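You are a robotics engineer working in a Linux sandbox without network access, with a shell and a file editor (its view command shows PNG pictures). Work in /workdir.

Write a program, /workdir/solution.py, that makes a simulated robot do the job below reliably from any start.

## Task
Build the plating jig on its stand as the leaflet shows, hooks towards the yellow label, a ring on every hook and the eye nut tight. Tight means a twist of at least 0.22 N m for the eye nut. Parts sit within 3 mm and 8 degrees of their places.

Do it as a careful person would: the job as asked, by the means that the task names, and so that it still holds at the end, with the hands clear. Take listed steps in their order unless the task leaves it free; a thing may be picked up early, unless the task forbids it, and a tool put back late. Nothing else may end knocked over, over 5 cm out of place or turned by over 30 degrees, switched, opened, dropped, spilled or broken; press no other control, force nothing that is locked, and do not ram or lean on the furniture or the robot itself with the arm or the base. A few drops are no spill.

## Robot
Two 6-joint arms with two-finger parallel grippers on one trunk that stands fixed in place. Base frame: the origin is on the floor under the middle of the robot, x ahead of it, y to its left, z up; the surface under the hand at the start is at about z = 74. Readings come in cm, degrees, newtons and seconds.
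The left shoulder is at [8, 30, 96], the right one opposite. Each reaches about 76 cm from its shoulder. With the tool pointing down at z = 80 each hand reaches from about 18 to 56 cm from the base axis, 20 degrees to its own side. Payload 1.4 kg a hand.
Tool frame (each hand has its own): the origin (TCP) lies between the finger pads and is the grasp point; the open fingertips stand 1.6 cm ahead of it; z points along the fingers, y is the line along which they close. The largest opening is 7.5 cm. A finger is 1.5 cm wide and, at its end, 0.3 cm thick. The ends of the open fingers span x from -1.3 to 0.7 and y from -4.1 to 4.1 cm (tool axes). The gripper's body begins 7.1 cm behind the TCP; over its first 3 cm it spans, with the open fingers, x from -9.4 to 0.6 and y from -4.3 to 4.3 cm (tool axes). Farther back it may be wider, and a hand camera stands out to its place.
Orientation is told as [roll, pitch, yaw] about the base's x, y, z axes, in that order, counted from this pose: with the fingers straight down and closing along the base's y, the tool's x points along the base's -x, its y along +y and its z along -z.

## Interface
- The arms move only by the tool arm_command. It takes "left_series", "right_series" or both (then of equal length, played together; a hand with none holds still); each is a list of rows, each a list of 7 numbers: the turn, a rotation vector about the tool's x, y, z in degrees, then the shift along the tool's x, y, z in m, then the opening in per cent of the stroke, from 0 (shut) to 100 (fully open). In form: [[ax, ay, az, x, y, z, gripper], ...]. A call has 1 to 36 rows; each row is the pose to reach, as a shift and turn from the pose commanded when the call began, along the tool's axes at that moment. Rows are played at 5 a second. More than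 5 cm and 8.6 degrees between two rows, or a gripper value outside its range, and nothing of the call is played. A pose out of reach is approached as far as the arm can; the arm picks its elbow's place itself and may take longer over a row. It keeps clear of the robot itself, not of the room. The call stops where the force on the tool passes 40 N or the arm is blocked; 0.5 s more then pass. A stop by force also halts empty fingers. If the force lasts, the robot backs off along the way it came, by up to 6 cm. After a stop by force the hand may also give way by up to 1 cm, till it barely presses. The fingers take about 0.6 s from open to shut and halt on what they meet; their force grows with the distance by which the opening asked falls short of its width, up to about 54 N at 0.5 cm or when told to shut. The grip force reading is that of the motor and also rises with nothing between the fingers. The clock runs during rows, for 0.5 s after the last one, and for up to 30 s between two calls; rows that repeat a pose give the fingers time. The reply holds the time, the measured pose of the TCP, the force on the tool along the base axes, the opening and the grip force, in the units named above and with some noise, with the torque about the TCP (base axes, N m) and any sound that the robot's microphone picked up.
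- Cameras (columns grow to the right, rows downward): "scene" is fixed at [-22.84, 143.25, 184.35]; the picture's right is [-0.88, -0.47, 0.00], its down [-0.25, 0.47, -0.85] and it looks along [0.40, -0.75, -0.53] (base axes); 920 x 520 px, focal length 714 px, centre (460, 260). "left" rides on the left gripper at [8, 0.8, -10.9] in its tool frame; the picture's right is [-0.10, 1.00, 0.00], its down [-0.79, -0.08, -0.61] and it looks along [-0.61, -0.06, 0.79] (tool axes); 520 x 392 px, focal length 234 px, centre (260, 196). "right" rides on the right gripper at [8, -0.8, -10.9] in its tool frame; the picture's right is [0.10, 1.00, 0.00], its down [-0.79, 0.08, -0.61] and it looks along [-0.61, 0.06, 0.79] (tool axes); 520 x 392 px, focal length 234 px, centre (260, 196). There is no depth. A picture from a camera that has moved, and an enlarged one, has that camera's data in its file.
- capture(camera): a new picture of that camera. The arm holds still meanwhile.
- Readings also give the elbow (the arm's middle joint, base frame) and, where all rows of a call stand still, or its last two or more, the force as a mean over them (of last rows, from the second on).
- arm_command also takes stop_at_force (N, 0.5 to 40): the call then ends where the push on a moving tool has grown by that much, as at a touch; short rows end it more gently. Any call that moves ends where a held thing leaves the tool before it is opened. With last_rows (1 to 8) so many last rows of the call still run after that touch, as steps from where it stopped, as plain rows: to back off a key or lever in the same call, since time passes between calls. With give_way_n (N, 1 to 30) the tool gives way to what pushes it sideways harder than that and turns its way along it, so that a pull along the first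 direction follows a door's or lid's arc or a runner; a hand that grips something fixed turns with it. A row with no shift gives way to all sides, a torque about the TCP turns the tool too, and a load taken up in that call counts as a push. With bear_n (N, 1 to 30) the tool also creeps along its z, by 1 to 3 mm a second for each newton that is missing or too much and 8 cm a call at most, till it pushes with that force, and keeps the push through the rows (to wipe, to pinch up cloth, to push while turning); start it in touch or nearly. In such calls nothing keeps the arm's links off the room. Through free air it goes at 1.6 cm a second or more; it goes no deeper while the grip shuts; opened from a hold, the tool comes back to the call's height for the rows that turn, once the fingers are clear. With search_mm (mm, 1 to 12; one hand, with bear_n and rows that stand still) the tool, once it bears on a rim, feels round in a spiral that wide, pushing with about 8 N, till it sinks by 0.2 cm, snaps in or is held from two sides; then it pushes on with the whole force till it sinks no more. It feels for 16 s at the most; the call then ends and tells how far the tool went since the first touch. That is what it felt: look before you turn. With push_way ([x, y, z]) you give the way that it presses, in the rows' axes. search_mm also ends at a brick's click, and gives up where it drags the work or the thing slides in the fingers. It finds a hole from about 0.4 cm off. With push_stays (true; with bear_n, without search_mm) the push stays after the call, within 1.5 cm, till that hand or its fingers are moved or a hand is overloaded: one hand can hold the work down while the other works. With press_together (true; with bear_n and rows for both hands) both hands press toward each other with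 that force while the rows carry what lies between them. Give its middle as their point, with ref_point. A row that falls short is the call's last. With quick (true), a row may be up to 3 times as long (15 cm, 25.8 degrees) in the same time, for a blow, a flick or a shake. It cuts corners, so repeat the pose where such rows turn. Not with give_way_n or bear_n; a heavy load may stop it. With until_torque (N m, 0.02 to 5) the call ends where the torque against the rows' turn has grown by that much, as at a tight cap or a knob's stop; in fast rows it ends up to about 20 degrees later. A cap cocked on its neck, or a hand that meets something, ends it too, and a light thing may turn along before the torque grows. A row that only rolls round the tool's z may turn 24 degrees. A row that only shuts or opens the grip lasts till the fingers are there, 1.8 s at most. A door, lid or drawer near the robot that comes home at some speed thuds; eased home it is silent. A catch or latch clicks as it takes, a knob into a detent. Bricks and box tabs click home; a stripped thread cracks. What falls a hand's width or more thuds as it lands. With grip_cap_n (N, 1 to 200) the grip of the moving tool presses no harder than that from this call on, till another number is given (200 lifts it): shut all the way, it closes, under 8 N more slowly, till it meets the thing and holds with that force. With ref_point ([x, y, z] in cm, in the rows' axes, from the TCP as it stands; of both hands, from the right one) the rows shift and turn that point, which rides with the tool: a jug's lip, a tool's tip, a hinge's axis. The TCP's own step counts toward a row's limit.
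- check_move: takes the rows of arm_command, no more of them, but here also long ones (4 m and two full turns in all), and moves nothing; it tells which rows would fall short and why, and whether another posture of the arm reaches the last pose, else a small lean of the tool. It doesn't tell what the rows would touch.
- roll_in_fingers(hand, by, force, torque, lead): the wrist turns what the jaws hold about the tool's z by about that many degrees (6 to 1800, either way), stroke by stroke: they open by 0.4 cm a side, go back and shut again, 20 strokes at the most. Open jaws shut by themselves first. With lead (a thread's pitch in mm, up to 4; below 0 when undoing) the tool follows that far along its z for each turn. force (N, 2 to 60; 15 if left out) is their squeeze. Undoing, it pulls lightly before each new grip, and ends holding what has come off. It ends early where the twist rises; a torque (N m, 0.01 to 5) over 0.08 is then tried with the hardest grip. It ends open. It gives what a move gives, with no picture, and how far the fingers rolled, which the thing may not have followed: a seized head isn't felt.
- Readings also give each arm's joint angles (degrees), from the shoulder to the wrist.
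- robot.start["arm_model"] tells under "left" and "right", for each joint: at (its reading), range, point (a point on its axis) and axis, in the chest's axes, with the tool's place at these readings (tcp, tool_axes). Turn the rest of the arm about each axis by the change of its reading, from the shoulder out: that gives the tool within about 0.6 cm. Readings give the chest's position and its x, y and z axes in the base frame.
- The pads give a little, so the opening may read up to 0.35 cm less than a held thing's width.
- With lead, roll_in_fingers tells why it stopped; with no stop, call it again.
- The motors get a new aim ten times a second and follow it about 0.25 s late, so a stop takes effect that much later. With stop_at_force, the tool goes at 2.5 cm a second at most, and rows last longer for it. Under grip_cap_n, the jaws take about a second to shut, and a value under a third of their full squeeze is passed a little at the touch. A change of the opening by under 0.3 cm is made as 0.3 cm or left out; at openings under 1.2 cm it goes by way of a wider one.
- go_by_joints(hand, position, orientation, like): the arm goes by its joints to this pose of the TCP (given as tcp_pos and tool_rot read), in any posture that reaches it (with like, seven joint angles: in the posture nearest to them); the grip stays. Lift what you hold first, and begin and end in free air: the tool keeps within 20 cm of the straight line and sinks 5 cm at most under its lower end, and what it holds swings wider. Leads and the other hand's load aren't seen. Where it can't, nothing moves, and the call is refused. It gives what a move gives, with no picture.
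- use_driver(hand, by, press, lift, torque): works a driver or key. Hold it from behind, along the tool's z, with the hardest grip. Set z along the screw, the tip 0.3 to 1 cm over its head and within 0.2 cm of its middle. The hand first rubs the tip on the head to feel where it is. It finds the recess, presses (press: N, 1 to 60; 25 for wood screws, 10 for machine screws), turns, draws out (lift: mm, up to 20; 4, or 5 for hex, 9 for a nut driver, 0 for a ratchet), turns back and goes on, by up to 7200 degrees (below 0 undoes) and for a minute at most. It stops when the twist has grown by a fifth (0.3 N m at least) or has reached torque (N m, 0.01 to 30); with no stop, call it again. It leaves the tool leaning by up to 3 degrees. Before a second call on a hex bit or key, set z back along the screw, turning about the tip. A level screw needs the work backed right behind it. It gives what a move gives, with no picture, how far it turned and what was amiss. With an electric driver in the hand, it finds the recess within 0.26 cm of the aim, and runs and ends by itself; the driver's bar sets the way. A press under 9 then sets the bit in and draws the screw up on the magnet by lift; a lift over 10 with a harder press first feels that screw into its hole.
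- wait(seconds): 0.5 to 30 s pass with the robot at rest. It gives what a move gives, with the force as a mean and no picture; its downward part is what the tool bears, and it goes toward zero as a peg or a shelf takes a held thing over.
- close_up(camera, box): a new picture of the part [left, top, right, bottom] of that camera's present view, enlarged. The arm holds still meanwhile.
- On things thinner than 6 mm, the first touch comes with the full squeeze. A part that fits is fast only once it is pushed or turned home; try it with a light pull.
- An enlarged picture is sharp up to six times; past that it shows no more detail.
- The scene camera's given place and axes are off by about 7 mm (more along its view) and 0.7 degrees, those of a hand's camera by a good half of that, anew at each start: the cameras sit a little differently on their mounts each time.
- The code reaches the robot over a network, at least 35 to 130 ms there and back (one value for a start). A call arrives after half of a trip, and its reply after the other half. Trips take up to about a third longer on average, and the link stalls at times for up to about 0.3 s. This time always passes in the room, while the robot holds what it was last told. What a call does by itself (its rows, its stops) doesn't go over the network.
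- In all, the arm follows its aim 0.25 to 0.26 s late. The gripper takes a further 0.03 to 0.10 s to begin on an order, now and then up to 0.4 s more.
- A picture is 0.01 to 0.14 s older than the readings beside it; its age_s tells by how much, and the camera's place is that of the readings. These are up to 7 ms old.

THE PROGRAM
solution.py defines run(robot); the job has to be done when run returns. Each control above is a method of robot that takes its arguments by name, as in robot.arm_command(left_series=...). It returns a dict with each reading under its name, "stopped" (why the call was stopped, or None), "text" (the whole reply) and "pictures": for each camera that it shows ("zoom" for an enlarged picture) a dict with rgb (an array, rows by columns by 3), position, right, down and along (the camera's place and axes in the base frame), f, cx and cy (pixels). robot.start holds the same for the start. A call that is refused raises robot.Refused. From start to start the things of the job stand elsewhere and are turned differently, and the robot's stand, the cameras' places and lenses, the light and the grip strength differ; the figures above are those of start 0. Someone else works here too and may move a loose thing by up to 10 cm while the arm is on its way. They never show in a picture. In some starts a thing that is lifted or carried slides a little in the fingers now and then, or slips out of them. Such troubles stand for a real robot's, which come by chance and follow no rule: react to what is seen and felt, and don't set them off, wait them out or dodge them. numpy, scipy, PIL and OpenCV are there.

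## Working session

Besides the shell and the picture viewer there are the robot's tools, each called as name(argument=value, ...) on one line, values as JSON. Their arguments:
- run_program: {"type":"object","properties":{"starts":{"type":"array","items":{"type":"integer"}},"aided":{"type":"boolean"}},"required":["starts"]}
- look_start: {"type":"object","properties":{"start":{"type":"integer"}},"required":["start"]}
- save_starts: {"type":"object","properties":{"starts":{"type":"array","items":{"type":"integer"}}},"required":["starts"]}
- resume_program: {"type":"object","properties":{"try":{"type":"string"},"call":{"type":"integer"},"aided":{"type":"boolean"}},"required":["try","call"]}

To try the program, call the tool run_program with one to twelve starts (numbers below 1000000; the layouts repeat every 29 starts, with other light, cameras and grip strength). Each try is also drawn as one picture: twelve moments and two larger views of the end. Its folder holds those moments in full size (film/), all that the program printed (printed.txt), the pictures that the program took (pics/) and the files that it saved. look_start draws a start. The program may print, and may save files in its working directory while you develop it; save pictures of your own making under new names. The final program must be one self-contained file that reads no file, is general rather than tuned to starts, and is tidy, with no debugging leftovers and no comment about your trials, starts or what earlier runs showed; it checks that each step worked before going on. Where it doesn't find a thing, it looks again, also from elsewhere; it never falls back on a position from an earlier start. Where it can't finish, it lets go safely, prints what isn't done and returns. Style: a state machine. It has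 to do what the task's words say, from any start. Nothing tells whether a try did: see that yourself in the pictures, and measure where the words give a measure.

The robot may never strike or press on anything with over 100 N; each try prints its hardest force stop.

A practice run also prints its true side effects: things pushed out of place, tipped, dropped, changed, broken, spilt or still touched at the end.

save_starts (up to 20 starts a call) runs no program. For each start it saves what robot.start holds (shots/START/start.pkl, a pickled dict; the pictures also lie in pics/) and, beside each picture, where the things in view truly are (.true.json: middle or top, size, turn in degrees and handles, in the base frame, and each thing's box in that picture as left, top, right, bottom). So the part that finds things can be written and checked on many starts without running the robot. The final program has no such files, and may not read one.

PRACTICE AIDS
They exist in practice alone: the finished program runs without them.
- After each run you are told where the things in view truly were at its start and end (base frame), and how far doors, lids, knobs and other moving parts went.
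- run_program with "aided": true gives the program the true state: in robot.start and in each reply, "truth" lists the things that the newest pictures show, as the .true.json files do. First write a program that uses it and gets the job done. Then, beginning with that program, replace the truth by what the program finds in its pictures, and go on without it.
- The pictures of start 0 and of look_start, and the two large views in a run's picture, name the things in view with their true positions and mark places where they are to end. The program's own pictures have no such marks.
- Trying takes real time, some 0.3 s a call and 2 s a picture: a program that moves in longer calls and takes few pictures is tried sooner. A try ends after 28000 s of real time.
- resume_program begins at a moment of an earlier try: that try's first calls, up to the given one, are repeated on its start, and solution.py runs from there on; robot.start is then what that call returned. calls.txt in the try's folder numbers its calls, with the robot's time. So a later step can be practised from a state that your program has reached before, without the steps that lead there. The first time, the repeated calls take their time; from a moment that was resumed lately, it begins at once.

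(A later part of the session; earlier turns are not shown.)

```bash
cd /workdir; cat src/c_vision.py
```

```text
# ---------------------------------------------------------------- pictures

WOOD = np.array([0.21, 0.33, 5.05])
SHARP, DIRECTIONS = ("steel", "brass", "mirror", "wood"), 16
PAINTS = {
    "green": lambda red, warm, light: ramp(-red, 0.05, 0.35),
    "yellow": lambda red, warm, light: ramp(warm - 1.5 * red, 0.25, 0.6) * ramp(red, -0.1, 0),
    "copper": lambda red, warm, light: ramp(red, 0.29, 0.43) * ramp(warm - 1.5 * red, 0.35, 0.15),
    "grey": lambda red, warm, light: ramp(warm, 0.25, 0.1) * ramp(red, -0.25, -0.12),
    "finger": lambda red, warm, light: ramp(warm, 0.3, 0.15) * ramp(light, 4.9, 4.4),
    "paper": lambda red, warm, light: ramp(warm, 0.22, 0.12) * ramp(red, -0.12, -0.05) * ramp(light, 4.9, 5.15),
    "steel": lambda red, warm, light: ramp(warm + red, 0.6, 0.3) * ramp(red, -0.25, -0.12),
    "brass": lambda red, warm, light: ramp(warm, 0.55, 0.85),
    "table": lambda red, warm, light: ramp(abs(red - 0.22), 0.16, 0.1) * ramp(abs(warm - 0.38), 0.24, 0.16),
}


class View:
    """One picture, with the frame of its camera and the camera's colour cast."""

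    def __init__(self, picture, frame, cast):
        self.rgb, self.frame, self.cast = picture["rgb"].astype(np.float32), frame, cast
        self.focal, self.centre = picture["f"], np.array([picture["cx"], picture["cy"]])
        self.size = np.array(self.rgb.shape[1::-1])
        self.maps = {}
        self.refresh()

    def refresh(self):
        self.camera = self.frame.world()
        self.eye = self.camera[:3, 3]

    def local(self, points):
        return (points - self.eye) @ self.camera[:3, :3]

    def project(self, points):
        local = self.local(points)
        return self.centre + self.focal * local[..., :2] / np.maximum(local[..., 2:], 0.5)

    def rays(self, pixels):
        flat = (pixels - self.centre) / self.focal
        return np.concatenate([flat, np.ones(flat.shape[:-1] + (1,))], -1) @ self.camera[:3, :3].T

    def on_level(self, pixels, z):
        rays = self.rays(pixels)
        return self.eye + rays * (z - self.eye[2]) / np.minimum(rays[..., 2:], -1e-3)

    def inside(self, pixels, border=4):
        return np.all((pixels > border) & (pixels < self.size - border), -1)

    def colour(self, rgb):
        """Redness, warmth and lightness, with the camera's cast taken out."""
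        r, g, b = np.moveaxis(np.log(rgb + 6), -1, 0)
        return r - g - self.cast[0], g - b - self.cast[1], (r + g + b) / 3 - self.cast[2]

    def paint_map(self, paint, blur=0):
        if (paint, blur) not in self.maps:
            if blur:
                self.maps[paint, blur] = cv2.GaussianBlur(self.paint_map(paint), (0, 0), blur / 2)
            else:
                self.maps[paint, blur] = PAINTS[paint](*self.colour(self.rgb)).astype(np.float32)
        return self.maps[paint, blur]

    def edge_maps(self):
        """Sharp edges of any colour: their strength, their direction, and the distance to them by direction."""
        if "edges" not in self.maps:
            down, right = np.gradient(cv2.GaussianBlur(np.sqrt(self.rgb + 6), (0, 0), 0.8), axis=(0, 1))
            slope = np.sqrt((down ** 2 + right ** 2).sum(2))
            angle = np.arctan2(2 * (down * right).sum(2), (right ** 2 - down ** 2).sum(2)) / 2
            grid, across = np.dstack(np.indices(slope.shape)[::-1]) + 0.5, np.dstack([np.cos(angle), np.sin(angle)])
            beside = [[lookup(slope, grid + k * way * across) for way in (1, -1)] for k in (1, 3)]
            strength = (slope - np.mean(beside[1], 0)) / (0.025 + 0.6 * np.percentile(slope, 30))
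            crest = (slope >= np.max(beside[0], 0)) & (strength > 1) & (slope > 1.3 * np.min(beside[1], 0))
            labels = cv2.connectedComponents(np.uint8(crest))[1]
            crest &= np.bincount(labels.ravel(), np.minimum(strength, 5).ravel())[labels] > 30
            distances = [cv2.distanceTransform(np.uint8(~(crest & (np.cos(2 * (angle - way)) > 0.84))), cv2.DIST_L2, 3)
                         for way in np.arange(DIRECTIONS) * math.pi / DIRECTIONS]
            self.maps["edges"] = strength, angle, np.array(distances)
        return self.maps["edges"]

    def edge_distance(self, pixels, normals):
        """Distance in pixels to the nearest sharp edge that has about this normal."""
        way = np.round(np.arctan2(normals[..., 1], normals[..., 0]) * DIRECTIONS / math.pi).astype(int) % DIRECTIONS
        column, row = np.moveaxis(np.clip(pixels, 0, self.size - 1).astype(int), -1, 0)
        return self.edge_maps()[2][way, row, column]

    def slopes(self, points, normals, origin):
        """How the points move along their normals in the picture, per step of their thing about the origin."""
        local = self.local(points)
        gradient = np.c_[normals, -(normals * local[:, :2]).sum(1) / local[:, 2]] * self.focal / local[:, 2:]
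        gradient = gradient @ self.camera[:3, :3].T
        return np.c_[gradient, np.cross(points - origin, gradient)]


def lookup(image, pixels):
    pixels = (pixels - 0.5).astype(np.float32)
    return cv2.remap(image, pixels[..., 0], pixels[..., 1], cv2.INTER_LINEAR, borderMode=cv2.BORDER_REPLICATE)


def colour_cast(view):
    """How many samples of the table's wood show, and the camera's cast that they give."""
    pixels = view.project(block(np.arange(28, 62.0), np.arange(-25, 60.0), (TABLE,)))
    pixels = pixels[view.inside(pixels)]
    if len(pixels) < 300:
        return 0, view.cast
    red, warm, light = view.colour(lookup(view.rgb, pixels[None])[0])
    wood = (red > 0.08) & (red < 0.5) & (warm > 0.15) & (warm < 0.7) & (light > 4.2)
    if wood.sum() < 200:
        return 0, view.cast
    return wood.sum(), np.median([red[wood], warm[wood], light[wood]], 1) - WOOD + view.cast


def first_hits(view, pixels, shape, T):
    """Depth at which each pixel's ray meets each part of a shape."""
    rays, to_middle = view.rays(pixels), carry(T, shape.middle) - view.eye
    near = np.linalg.norm(np.cross(unit(rays), to_middle), axis=1) < shape.radius
    depths = np.full((len(pixels), len(shape.paints)), np.inf)
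    if near.any():
        depths[near] = shape.depths((view.eye - T[:3, 3]) @ T[:3, :3], rays[near] @ T[:3, :3])
    return depths


def outline(view, shape, T, others, gap=6.0):
    """Points of a shape's outline that should show in the picture, their picture normals and their paints."""
    ends, outward, owner = shape.rim((view.eye - T[:3, 3]) @ T[:3, :3])
    ends, outward = carry(T, ends), outward @ T[:3, :3].T
    pixels = view.project(ends)
    lengths = np.linalg.norm(np.diff(np.clip(pixels, -view.size, 2 * view.size), axis=1)[:, 0], axis=1)
    enlarged = view.focal > 20 * view.local(ends[:, 0])[:, 2]
    lengths *= np.isin(shape.paints[owner], [*PAINTS, "wood"]) | (shape.paints[owner] == "mirror") & enlarged
    counts = np.diff(np.r_[0, np.round(np.cumsum(np.minimum(lengths / gap, 120)))]).astype(int)
    which = np.repeat(np.arange(len(counts)), counts)
    share = (np.arange(len(which)) - (np.cumsum(counts) - counts)[which] + 0.5) / counts[which]
    along = ends[which, 1] - ends[which, 0]
    points = ends[which, 0] + along * share[:, None]
    shown = view.inside(view.project(points)) & (view.local(points)[:, 2] > 2)
    which, along, points = which[shown], along[shown], points[shown]
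    pixels, depth, owner = view.project(points), view.local(points)[:, 2:], owner[which]
    normals = unit(view.project(points + along * 1e-3) - pixels)[:, ::-1] * [-1, 1]
    normals *= np.sign(((view.project(points + 1e-3 * outward[which]) - pixels) * normals).sum(1))[:, None]
    paints, count = shape.paints[owner], len(points)
    probes = np.vstack([pixels - 1.5 * normals, pixels + 3.0 * normals])
    clear = np.ones(count, bool)
    for index, (other, place) in enumerate([(shape, T)] + others):
        hits = first_hits(view, probes, other, place)
        if index == 0:
            hits[np.arange(count), owner] = np.inf
            hits[count + np.flatnonzero(owner < len(shape.pieces)), owner[owner < len(shape.pieces)]] = np.inf
        alike = np.isfinite(hits[count:]) & (paints[:, None] == other.paints) & (other.paints != "wood")
        clear &= ~((np.minimum(hits[:count], hits[count:]) < depth - 0.1) | alike).any(1)
    return points[clear], normals[clear], paints[clear]


def find_edges(view, pixels, normals, paints, reach):
    """Where along each normal its paint ends, and how clearly."""
    offsets = np.arange(-reach - 4, reach + 5.0)
    line = pixels[:, None] + offsets[:, None] * normals[:, None]
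    tangents = normals[:, None, ::-1] * [-1, 1]
    rgb = sum(lookup(view.rgb, line + k * tangents) for k in (-1, 0, 1)) / 3
    colour, painted = view.colour(rgb), np.zeros(rgb.shape[:2])
    for paint in set(paints):
        painted[paints == paint] = PAINTS[paint](*colour)[paints == paint]

    def mean_at(values, *places):
        return sum(values[:, k:k + 2 * reach + 1] for k in places) / len(places)

    jump = np.linalg.norm(mean_at(rgb, 3) - mean_at(rgb, 5), axis=2)
    score = (mean_at(painted, 1, 2, 3) - mean_at(painted, 5, 6, 7)) * (0.6 + 0.4 * ramp(jump, 0, 60))
    places, rows = np.arange(-reach, reach + 1), np.arange(len(pixels))
    best = np.argmax(score * (1 - 0.4 * (places / (reach + 1)) ** 2), 1)
    near = rgb[rows[:, None], best[:, None] + np.arange(9)]
    change = np.maximum((-np.diff(near, axis=1) * (near[:, :2] - near[:, 7:]).mean(1)[:, None]).sum(2), 0)
    change[:, [0, -1]] = 0
    change = np.maximum(change - 0.3 * change.max(1, keepdims=True), 0)
    return places[best] + change @ (np.arange(8) - 3.5) / (change.sum(1) + 1e-9), score[rows, best]


def find_sharp_edges(view, pixels, normals, reach):
    """Where along each normal a sharp edge crosses it, and how clearly; for metal, which mirrors any colour."""
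    strength, angle, _ = view.edge_maps()
    offsets, rows = np.arange(-reach - 1, reach + 2.0), np.arange(len(pixels))
    line, tangents = pixels[:, None] + offsets[:, None] * normals[:, None], normals[:, None, ::-1] * [-1, 1]
    facing = np.arctan2(normals[:, 1:], normals[:, :1])
    profile = sum(lookup(strength, line + k * tangents) for k in (-1.5, 0, 1.5)) / 3
    square = lookup(np.cos(2 * angle), line) * np.cos(2 * facing) + lookup(np.sin(2 * angle), line) * np.sin(2 * facing)
    before, here, after = profile[:, :-2], profile[:, 1:-1], profile[:, 2:]
    score = ramp(here, 0.3, 3.0) * ramp(square[:, 1:-1], 0.5, 0.8) * (here >= np.maximum(before, after))
    best = np.argmax(score * (1 - 0.6 * (offsets[1:-1] / (reach + 1)) ** 2), 1)
    peak = (after - before) / np.maximum(2 * (2 * here - before - after), 1e-6)
    return offsets[best + 1] + np.clip(peak[rows, best], -0.5, 0.5), score[rows, best]


def stepped(T, step, origin):
    """T after a step in world axes about the origin."""
    R = rotation(step[3:])
    return pose(R, origin - R @ origin + step[:3]) @ T


def paint_rater(view, points, normals, paints, origin):
    """Rates steps of an outline by the paint inside it against the paint outside, or by sharp edges along it."""
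    def rate(steps, scale):
        pixels = view.project(points + steps[:, None, :3] + np.cross(steps[:, None, 3:], points - origin))
        score = np.zeros(len(steps))
        for paint in set(paints):
            k = paints == paint
            if paint in SHARP:
                score += (1 / (1 + (view.edge_distance(pixels[:, k], normals[k]) / min(scale, 5)) ** 2)).sum(1)
            else:
                image = view.paint_map(paint, 2 ** int(math.log2(scale)))
                inner, outer = (lookup(image, pixels[:, k] + sign * scale * normals[k]) for sign in (-1, 1))
                score += (inner - outer).sum(1)
        return score / len(points)
    return rate


def wire_rater(view, shape, T, others):
    """Rates steps of a shiny wire by the sharp edges along both its sides, and a little by its paint."""
    line, thickness, paint = shape.wire
    line = line @ T[:3, :3].T
    grid = block(*(np.arange(3.0, size, 6) for size in view.size), (0,))[:, :2]
    near = np.linalg.norm(np.cross(unit(view.rays(grid)), T[:3, 3] - view.eye), axis=1) < shape.radius
    nearest = np.full(len(grid), 1e3)
    for other, place in others:
        nearest[near] = np.minimum(nearest[near], first_hits(view, grid[near], other, place).min(1))
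    nearest = cv2.erode(nearest.reshape(-1, len(set(grid[:, 1]))).T.astype(np.float32), np.ones((2, 2)))

    def rate(steps, scale):
        points = line @ np.swapaxes(Rotation.from_rotvec(steps[:, 3:]).as_matrix(), 1, 2) + steps[:, None, :3] + T[:3, 3]
        pixels, depth = view.project(points), view.local(points)[..., 2]
        along = np.roll(pixels, 1, 1) - np.roll(pixels, -1, 1)
        normals, half = unit(along)[..., ::-1] * [-1, 1], (thickness * view.focal / np.maximum(depth, 2))[..., None]
        weights, image, score = np.sqrt(np.linalg.norm(along, axis=2)), view.paint_map(paint, 2), 0
        for side in (normals, -normals):
            rim = pixels + half * side
            fits = 1 / (1 + (view.edge_distance(rim, normals) / scale) ** 2)
            fits += 0.3 * (lookup(image, pixels + 0.5 * half * side) - lookup(image, rim + (1.5 + scale) * side))
            shown = view.inside(rim) & (lookup(nearest, rim / 6) > depth - 0.3)
            score += (np.where(shown, fits, 0.55) * weights).sum(1) / weights.sum(1)
        return score
    return rate


def coarse_step(view, shape, T, others, prior):
    """Random search, within the prior, for the step that lays the outline on its borders in the picture."""
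    origin = T[:3, 3]
    points, normals, paints = outline(view, shape, T, others)
    picked = RANDOM.permutation(len(points))[:130]
    if len(picked) < 8:
        return np.zeros(6)
    points, normals, paints = points[picked], normals[picked], paints[picked]
    root = np.linalg.cholesky(prior)
    slopes = view.slopes(points, normals, origin) @ root
    stiffness = slopes.T @ slopes / len(points)
    doubt = math.sqrt(np.trace(stiffness))
    if doubt < 1.0:
        return np.zeros(6)
    slim = shape.slim * view.focal / np.median(view.local(points)[:, 2])
    scale, kept = max(min(doubt / 1.5, slim), 1.5), 12
    if shape.pieces:
        rate = paint_rater(view, points, normals, paints, origin)
    else:
        rate, scale, kept = wire_rater(view, shape, T, others), min(scale, 4.0), 30
    tries = RANDOM.normal(size=(int(np.clip(400 * doubt / scale, 400, 2000)), 6)) * 1.3
    tries[0] = 0
    for _ in range(4 + int(math.log2(scale))):
        best = tries[np.argsort(0.008 * (tries ** 2).sum(1) - rate(tries @ root.T, scale))[:kept]]
        jitter = np.linalg.cholesky(np.linalg.inv(3 * np.eye(6) + stiffness / (0.7 * scale) ** 2))
        tries = np.vstack([best, np.repeat(best, 20, 0) + RANDOM.normal(size=(20 * kept, 6)) @ jitter.T])
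        scale = max(scale * 0.6, 1.5)
    return root @ best[0]


class Fit:
    """A shape's outline fitted to a picture, starting from a pose T with a prior on steps about its origin.

    The shape's own errors put a floor under the result's certainty, most of all along the line of sight.
    """

    def __init__(self, view, shape, T, others, prior):
        origin, self.quality, self.count, self.surprise = T[:3, 3], 0.0, 0, 0.0
        floor = spread(0.01, 0.1) + np.pad(np.outer(*[0.01 * (origin - view.eye)] * 2), (0, 3))
        self.step, self.pose = coarse_step(view, shape, T, others, prior + floor), T
        certainty = np.linalg.inv(prior + floor)
        for reach in (5, 4, 3, 2) if shape.pieces else (3, 3, 2):
            place = stepped(T, self.step, origin)
            points, normals, paints = outline(view, shape, place, others, 5.0)
            self.count = len(points)
            if self.count < 10:
                return
            pixels, sharp, (offsets, score) = view.project(points), np.isin(paints, SHARP), np.zeros((2, self.count))
            if sharp.any():
                offsets[sharp], score[sharp] = find_sharp_edges(view, pixels[sharp], normals[sharp], reach)
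            if not sharp.all():
                offsets[~sharp], score[~sharp] = find_edges(view, pixels[~sharp], normals[~sharp], paints[~sharp], reach)
            slopes = np.c_[view.slopes(points, normals, place[:3, 3]), np.ones(self.count)]
            noise = np.hypot(0.4, shape.rough * view.focal / view.local(points)[:, 2])
            base = np.zeros((7, 7))
            base[:6, :6], base[6, 6] = certainty, 1 / (0.7 * np.median(noise)) ** 2
            change = np.zeros(7)
            for _ in range(4):
                miss = offsets - slopes @ change
                trust = (score > 0.2) / (1 + (miss / np.maximum(0.5 * reach, 1.5 * noise)) ** 2) ** 2
                weights = trust / noise ** 2 * min(1.0, 30 / (trust.sum() + 1e-9))
                total = base + slopes.T @ (slopes * weights[:, None])
                change = np.linalg.solve(total, slopes.T @ (weights * offsets) - base @ np.r_[self.step, 0])
            self.step = np.r_[self.step[:3] + change[:3],
                              rotation_vector(rotation(change[3:6]) @ rotation(self.step[3:]))]
        total = np.linalg.inv(np.linalg.inv(total)[:6, :6])
        self.pose, self.surprise = stepped(T, self.step, origin), self.step @ certainty @ self.step
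        self.quality = np.mean((score > 0.2) & (np.abs(offsets - slopes @ change) < np.maximum(1.2, 1.5 * noise)))
        if not shape.pieces:
            inner = pixels - normals * 0.6 * shape.wire[1] * view.focal / view.local(points)[:, 2:]
            self.quality *= ramp(lookup(view.paint_map(shape.wire[2], 2), inner[None]).mean(), 0.1, 0.3)
        weight = 0.02 + 0.5 * ramp(self.quality, 0.45, 0.85) ** 2
        damping = weight * np.linalg.inv(np.eye(6) + weight * (total - certainty) @ floor)
        self.information, self.pull = damping @ (total - certainty), damping @ total @ self.step


# ---------------------------------------------------------------- what is believed about the poses

def skew(v):
    return np.array([[0, -v[2], v[1]], [v[2], 0, -v[0]], [-v[1], v[0], 0]])


class Belief:
    """Covariance of the errors of all frames, six numbers each."""

    def __init__(self):
        self.frames, self.covariance = [], np.zeros((0, 0))

    def enrol(self, frame):
        frame.slots = slice(len(self.covariance), len(self.covariance) + 6)
        self.frames.append(frame)
        self.covariance = np.pad(self.covariance, (0, 6))

    def snapshot(self):
        return self.covariance.copy(), [(frame, dict(vars(frame))) for frame in self.frames]

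    def restore(self, snapshot):
        self.covariance, self.frames = snapshot[0], [frame for frame, _ in snapshot[1]]
        for frame, state in snapshot[1]:
            vars(frame).update(state)

    def reset(self, frame, doubt):
        self.covariance[frame.slots] = self.covariance[:, frame.slots] = 0
        self.loosen(frame, doubt)

    def loosen(self, frame, doubt):
        self.covariance[frame.slots, frame.slots] += doubt

    def fade(self, frame, keep, doubt):
        """Lets a frame's offset fade towards zero and its covariance towards the given one."""
        frame.T = nudge(keep * step_of(frame.T))
        self.covariance[frame.slots] *= keep
        self.covariance[:, frame.slots] *= keep
        self.loosen(frame, doubt * (1 - keep ** 2))

    def relative(self, frame, reference, origin):
        """How the errors move a frame against another, about the origin, and the covariance of that."""
        effect = frame.effect(origin) - reference.effect(origin)
        return effect, effect @ self.covariance @ effect.T + spread(0.01, 0.02)

    def absorb(self, frame, camera, fit):
        """Takes in a fit of a frame's pose against a camera."""
        T = frame.world()
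        effect, prior = self.relative(frame, camera, T[:3, 3])
        posterior = np.linalg.inv(np.linalg.inv(prior) + fit.information)
        wanted = inverse(camera.world()) @ stepped(T, posterior @ fit.pull, T[:3, 3])
        gain = self.covariance @ effect.T @ np.linalg.inv(prior)
        self.covariance -= gain @ (prior - posterior) @ gain.T
        self.covariance = (self.covariance + self.covariance.T) / 2
        for _ in range(2 if np.linalg.norm(fit.step[3:]) > 0.02 else 1):
            goal, now = camera.world() @ wanted, frame.world()
            errors = gain @ np.r_[goal[:3, 3] - now[:3, 3], rotation_vector(goal[:3, :3] @ now[:3, :3].T)]
            for each in self.frames:
                each.correct(errors[each.slots])


class Frame:
    """An uncertain pose on a parent frame; None is the world."""

    kind = "hand"

    def __init__(self, belief, parent, T, doubt):
        self.belief = belief
        belief.enrol(self)
        self.put(parent, T, doubt)

    def put(self, parent, T, doubt):
        self.parent, self.T = parent, T
        self.belief.reset(self, doubt)

    def world(self):
        return self.T if self.parent is None else self.parent.world() @ self.T

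    def correct(self, errors):
        self.T = self.T @ nudge(errors)

    def own_effect(self, origin):
        T = self.world()
        R = T[:3, :3]
        return np.block([[R, skew(T[:3, 3] - origin) @ R], [np.zeros((3, 3)), R]])

    def effect(self, origin):
        """This frame's step about the origin, in world axes, per error of every frame."""
        effect = np.zeros((6, len(self.belief.covariance))) if self.parent is None else self.parent.effect(origin)
        effect[:, self.slots] = self.own_effect(origin)
        return effect


class Linkage(Frame):
    """An arm from its base to its tool; its errors are the offsets of the joint readings."""

    def __init__(self, belief, base, sign, reading):
        self.sign, self.offsets = sign, np.zeros(6)
        super().__init__(belief, base, np.eye(4), np.diag(np.radians([1.5, 1.0, 1.5, 2.0, 2.5, 3.0]) ** 2))
        self.read(reading)

    def read(self, reading):
        self.reading = reading
        self.links = links(self.sign, reading + self.offsets)
        self.T = self.links[-1]

    def correct(self, errors):
        self.offsets = self.offsets + np.degrees(errors)
        self.read(self.reading)

    def own_effect(self, origin):
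        base, senses = self.parent.world(), (-self.sign, 1, 1, 1, self.sign, self.sign)
        columns = []
        for link, axis, sense in zip(self.links, JOINT_AXES, senses):
            T = base @ link
            columns.append(np.r_[np.cross(T[:3, 3] - origin, T[:3, axis]), T[:3, axis]] * sense)
        return np.array(columns).T


class Thing(Frame):
    """A frame with a shape. Its slack tells how far it may have moved on its parent since it was last seen."""

    def __init__(self, belief, kind, parent, T, doubt):
        self.kind, self.shape, self.last_fit, self.tries = kind, SHAPES[kind], None, Counter()
        super().__init__(belief, parent, T, doubt)

    def put(self, parent, T, doubt, slack=None):
        super().put(parent, T, doubt)
        self.slack = doubt if slack is None else slack
        self.lost = self.sought = self.guessed = self.propped = False

    def lose(self, last_seen):
        self.put(None, last_seen, spread(1.0, 10.0))
        self.lost = True

    def support(self):
        return "table" if self.parent is None else self.parent.kind

    def stir(self, share):
        self.belief.loosen(self, self.slack * share ** 2)

    def corners(self):
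        return carry(self.world(), self.shape.corners)


def in_own_axes(doubt, T):
    """A covariance of steps in a parent's frame, as one of steps of the thing at T."""
    back = T[:3, :3].T
    adjoint = np.block([[back, -back @ skew(T[:3, 3])], [np.zeros((3, 3)), back]])
    return adjoint @ doubt @ adjoint.T
```

```bash
cd /workdir; cat src/d_hand.py
```

```text
# ---------------------------------------------------------------- moving an arm

STROKE, GAPE, LET_GO = 7.5, 2.0, 1.3
FULL_SQUEEZE, LOOSE_SQUEEZE = 200, 10
PLAY = np.array([0.2, 0.03, 0.05, 0.06, 0.08, 0.18])
SOFTNESS = np.array([0.75, 0.8, 0.75, 5.4, 5.4, 5.4])
FRICTION = np.array([0.62, 0.27, 0.56, 0.81, 0.77, 0.94])
FRICTION_PER_TORQUE = np.array([0, 0.156, 0.11, 0.62, 1.3, 0])
OWN_WEIGHTS = ((2, (0, 0, 0), 7.0), (3, (0, 0, 0), 15.0), (6, (-HAND_OFFSET, 0, -10), 5.0))
LOAD_WEIGHTS = {"bar": 1.66, "nut": 0.6}
RUN_UP = np.array([0.5, 0.7, 0.8, 0.8, 0.7, 0.8])


def pose_from_reading(position, angles):
    roll, pitch, yaw = angles
    return shift(*position) @ turn("z", yaw) @ turn("y", pitch) @ turn("x", roll) @ DOWN


def camera_from_picture(picture):
    u, _, v = np.linalg.svd(np.array([picture["right"], picture["down"], picture["along"]]).T)
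    return pose(u @ v, picture["position"])


def between(A, B, spacing=1.0):
    """Poses on the straight way from A to B, A left out."""
    distance, angle = apart(A, B)
    step, count = step_of(inverse(A) @ B), int(max(distance, angle / 3) / spacing) + 1
    return np.array([A @ nudge(step * k / count) for k in range(1, count + 1)])


class Hand:
    """One arm. Its soft joints trail their aims by sag and friction, so the aims lead by as much.

    For each joint a local bias and the friction's scale are learnt as the arm moves.
    """

    def __init__(self, robot, belief, side):
        start = robot.start
        self.robot, self.belief, self.side, self.sign = robot, belief, side, SIDES[side]
        self.origin = shift(*start["chest position"]) @ shift(6, 30 * self.sign)
        read = pose_from_reading(start[side + "_tcp_pos"], start[side + "_tool_rot"])
        self.reading = joints_for(self.sign, inverse(self.origin) @ read)[0]
        self.joints, self.aim, self.heading = self.reading.copy(), self.reading.copy(), np.zeros(6)
        self.lag, self.lag_doubt = np.tile([0.0, 1.0], (6, 1)), np.tile(np.diag([0.15, 0.12]) ** 2, (6, 1, 1))
        camera = camera_from_picture(start["pictures"][side])
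        self.mount = pose((inverse(read) @ camera)[:3, :3], (8.01, 0.784 * self.sign, -10.93))
        self.picture_shift = shift(*(read @ self.mount - camera)[:3, 3])
        self.base = Frame(belief, None, self.origin, spread(0.8, 1.0))
        self.linkage = Linkage(belief, self.base, self.sign, self.joints)
        self.tool = Frame(belief, self.linkage, np.eye(4), self.wobble())
        self.camera = Frame(belief, self.tool, self.mount, spread(0.4, 0.5))
        self.opening = self.width = STROKE
        self.cast, self.wood_seen = np.zeros(3), 0
        self.load = self.hold = self.partner = None
        self.reply, self.adrift, self.first_picture = start, False, start["pictures"][side]

    def wobble(self):
        """Covariance of the part of the tool's pose error that changes with every move."""
        T = self.linkage.world()
        effect = np.kron(np.eye(2), T[:3, :3].T) @ self.linkage.own_effect(T[:3, 3])
        return effect @ effect.T * math.radians(0.16) ** 2 + spread(0.09, 0.15)

    def pose(self):
        return self.tool.world()

    def frames(self, joints):
        """World frames of the links and of the tool at these joint angles."""
        frames = [self.base.T @ link for link in links(self.sign, joints + self.linkage.offsets)]
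        return frames[:-1] + [frames[-1] @ self.tool.T]

    def solve(self, T):
        """Joint angles that truly bring the tool to T, and the degrees that they have to spare."""
        joints, spare = joints_for(self.sign, inverse(self.base.T) @ T @ inverse(self.tool.T))
        joints = joints - self.linkage.offsets
        return joints, np.minimum(spare, np.minimum(joints - LIMITS[:, 0], LIMITS[:, 1] - joints).min(-1) - 1.5)

    def parts(self, joints=None):
        """Shapes and poses of the hand and the arm."""
        frames = self.frames(self.joints if joints is None else joints)
        return [(hand_shape(round(self.width, 1)), frames[-1])] + [(s, frames[k]) for k, s in LINK_SHAPES.items()]

    def bulk(self):
        """Generous balls round the arm, for the other one to keep out of: centres and radii."""
        frames = self.frames(self.joints)
        groups = [(frames[-1], np.array([(0, 0, -1, 5.0), (-4.4, 0, -7, 8.0), (-4.4, 0, -16, 4.5), (8, 0, -12, 3.0)])),
                  (frames[1], np.array([(0, 0, 0, 6.0), (0, 0, 7, 5.0)]))]
        groups += [(frames[k], balls) for k, balls in ARM_BALLS.items()]
        return np.vstack([np.c_[carry(T, balls[:, :3]), balls[:, 3] + 2.0] for T, balls in groups])

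    def take_pose(self, read):
        reading = joints_for(self.sign, inverse(self.origin) @ read)[0]
        moved = np.linalg.norm(reading - self.reading)
        self.joints, self.reading = np.clip(self.joints, reading - PLAY, reading + PLAY), reading
        self.linkage.read(self.joints)
        if moved > 0.25:
            self.belief.fade(self.tool, math.exp(-moved / 25) * (1 - 0.15 * min(moved / 2, 1)), self.wobble())

    def take(self, reply):
        self.reply, self.width = reply, reply[self.side + "_grip_width"]
        self.take_pose(pose_from_reading(reply[self.side + "_tcp_pos"], reply[self.side + "_tool_rot"]))

    def picture(self, box=None):
        reply = self.robot.capture(camera=self.side) if box is None else self.robot.close_up(camera=self.side, box=box)
        picture = reply["pictures"][self.side if box is None else "zoom"]
        self.take_pose(self.picture_shift @ camera_from_picture(picture) @ inverse(self.mount))
        return View(picture, self.camera, self.cast)

    def order(self, control, **arguments):
        """Calls the robot; a stop makes the measured poses the aims of both arms. Says whether there was none."""
        try:
            reply = getattr(self.robot, control)(**arguments)
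        except self.robot.Refused as refusal:
            raise Trouble(f"a move was refused: {refusal}") from refusal
        for hand in (self, self.partner):
            hand.take(reply)
            if reply["stopped"]:
                hand.lose_aim()
        return not reply["stopped"]

    def lose_aim(self):
        self.aim, self.heading, self.adrift = self.reading.copy(), np.zeros(6), True

    def play(self, aims, **options):
        """Plays joint aims as rows; says whether they all ran."""
        poses = list(links(self.sign, np.vstack([self.aim, aims]))[-1])
        rows = poses[:1]
        for T in poses[1:]:
            distance, angle = apart(rows[-1], T)
            rows += [T] if distance < 4.8 and angle < 8.2 else list(between(rows[-1], T, 2.5))
        ran = True
        for first in range(0, len(rows) - 1, 36):
            steps = [step_of(inverse(rows[first]) @ T) for T in rows[first + 1:first + 37]]
            series = [[*np.degrees(step[3:]).tolist(), *(step[:3] / 100).tolist(), self.opening / STROKE * 100]
                      for step in steps]
            ran = self.order("arm_command", **{self.side + "_series": series}, **options)
            self.aim, fell_short = joints_for(self.sign, rows[first + len(steps)])[0], "out of reach" in self.reply["text"]
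            self.adrift |= fell_short
            if not ran or fell_short and np.abs(self.aim - self.reading).max() > 3:
                self.lose_aim()
                ran = False
                break
        for hand in (self, self.partner):
            hand.check_load()
        return ran

    def anchor(self):
        """After a stop the commanded pose is known only roughly; this sets it to the present pose."""
        position, angles, joints = (self.reply[self.side + key] for key in ("_tcp_pos", "_tool_rot", "_joint angles"))
        try:
            if self.order("go_by_joints", hand=self.side, position=position, orientation=angles, like=joints):
                self.aim = joints_for(self.sign, inverse(self.origin) @ pose_from_reading(position, angles))[0]
        except Trouble as trouble:
            print(f"anchoring the {self.side} arm: {trouble}")
        self.adrift, self.heading = False, np.zeros(6)

    def check_load(self):
        left_the_tool = f"({self.side} hand): the held thing left" in (self.reply["stopped"] or "")
        if self.load is not None and (self.width < 0.08 or left_the_tool):
            thing, self.load = self.load, None
            thing.lose(thing.world())
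            self.grip(self.hold.width + LET_GO, 3)
            raise Slip(f"the {thing.kind} slipped out")

    def schedule(self, path, pace):
        """Joint goals, one a row, that start and end gently; pace 1 is about 17 cm a second."""
        path = np.vstack([np.linspace(a, b, int(np.abs(b - a).max() / 3) + 2)[:-1] for a, b in zip(path, path[1:])]
                         + [path[-1:]])
        tools = links(self.sign, path)[-1]
        spans = [max(d / 3.5, a / 6.5) for d, a in map(apart, tools, tools[1:])]
        clock = np.r_[0, np.cumsum(np.maximum(spans, np.abs(np.diff(path, axis=0)).max(1) / 7))]
        count = int(clock[-1] / pace + 2.3 * min(1.0, math.sqrt(clock[-1] / pace))) + 1
        speeds = np.minimum(np.minimum(np.arange(count) + 1, count - np.arange(count) - 0.4) / 3, 1)
        return np.array([np.interp(np.cumsum(speeds) / speeds.sum() * clock[-1], clock, q) for q in path.T]).T

    def steer(self, goals, free=True, press=0.0, **options):
        """Plays joint goals, pressing down with so many newtons. Only free moves teach the lags."""
        weight, centre = (0.0, np.zeros(3)) if self.load is None else (
            LOAD_WEIGHTS.get(self.load.kind, 0.2), self.load.T[:3, 3])
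        own, extra = (moments(self.sign, goals, each) for each in (OWN_WEIGHTS, [(6, centre, weight - press)]))
        sags, bands = SOFTNESS * (extra + 0.04 * own), FRICTION + FRICTION_PER_TORQUE * np.abs(own + extra)
        before, keep = self.joints, math.exp(-np.linalg.norm(goals[-1] - self.joints) / 30)
        self.lag[:, 0] *= keep
        self.lag_doubt = self.lag_doubt * np.outer([keep, 1], [keep, 1]) + np.diag([0.15 ** 2 * (1 - keep ** 2), 1e-5])
        aims, turned_at = [], before
        for goal, sag, band in zip(goals, sags, bands):
            moving = np.abs(goal - turned_at) > 0.1
            self.heading = np.where(moving, np.sign(goal - turned_at), self.heading)
            turned_at = np.where(moving, goal, turned_at)
            aims.append(goal + sag + self.lag[:, 0] + self.heading * band * self.lag[:, 1])
        ran = self.play(np.clip(aims + aims[-1:], LIMITS[:, 0] + 0.5, LIMITS[:, 1] - 0.5), **options)
        slid = np.minimum(np.abs(self.joints - before), np.abs(goals[-1] - goals[-5:][0]) / 0.7) > RUN_UP
        for k in np.flatnonzero(slid) if ran and free else []:
            self.learn_lag(k, np.array([1, self.heading[k] * bands[-1, k]]), self.aim[k] - self.joints[k] - sags[-1, k])
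        return ran

    def learn_lag(self, joint, row, lag):
        doubt = self.lag_doubt[joint]
        gain = doubt @ row / (row @ doubt @ row + 0.18 ** 2)
        self.lag[joint] += gain * np.clip(lag - row @ self.lag[joint], -0.6, 0.6)
        doubt -= np.outer(gain, row @ doubt)

    def follow(self, path, pace=1.0, free=True, **options):
        if self.adrift:
            self.anchor()
        return self.steer(self.schedule(np.vstack([self.joints, path]), pace), free, **options)

    def trace(self, poses, pace=0.5, free=True, **options):
        path, spare = self.solve(np.asarray(poses))
        if spare.min() < -1.0:
            raise Trouble("a pose is out of reach")
        return self.follow(path, pace, free, **options)

    def line(self, T, pace=0.5, free=True, **options):
        return self.trace(between(self.pose(), T), pace, free, **options)

    def miss(self, T):
        return self.pose()[:3, 3] - T[:3, 3]

    def settle(self, T, away, tolerances, attempts=2):
        """While T is missed, backs off and comes again with every joint sliding, so that the lags repeat."""
        for attempt in range(attempts):
            if np.linalg.norm(self.miss(T) / tolerances) < 1 + 0.25 * attempt:
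                return
            goal = self.solve(T)[0]
            back = self.solve(shift(*away) @ T)[0] - goal
            back = np.where(np.abs(back) > RUN_UP, back, np.copysign(RUN_UP, back + 0.1))
            self.steer(goal + np.array([0.7, 1, 1, 1, 0.7, 0.4, 0.15, 0, 0])[:, None] * back, free=False)
            self.lag[:, 0] += 0.7 * np.clip(goal - self.joints, -0.6, 0.6)

    def stir_round(self, T, radius, press):
        """Presses down at T while circling and wagging, so that the load finds its way in."""
        phase = np.arange(14) * math.pi / 3.5
        size = radius * np.minimum(np.arange(14) + 1, 14 - np.arange(14)).clip(0, 3) / 3
        centre = shift(*self.load.world()[:3, 3])
        wag = centre @ turn("z", 8 * size * np.sin(0.6 * phase)) @ inverse(centre)
        poses = shift(size * np.cos(phase), size * np.sin(phase)) @ wag @ T
        self.steer(self.solve(np.concatenate([poses, [T]]))[0], free=False, press=press)

    def grip(self, opening, rows=2, squeeze=FULL_SQUEEZE):
        self.opening = opening
        self.play([self.aim] * rows, grip_cap_n=squeeze)
        return self.width
```

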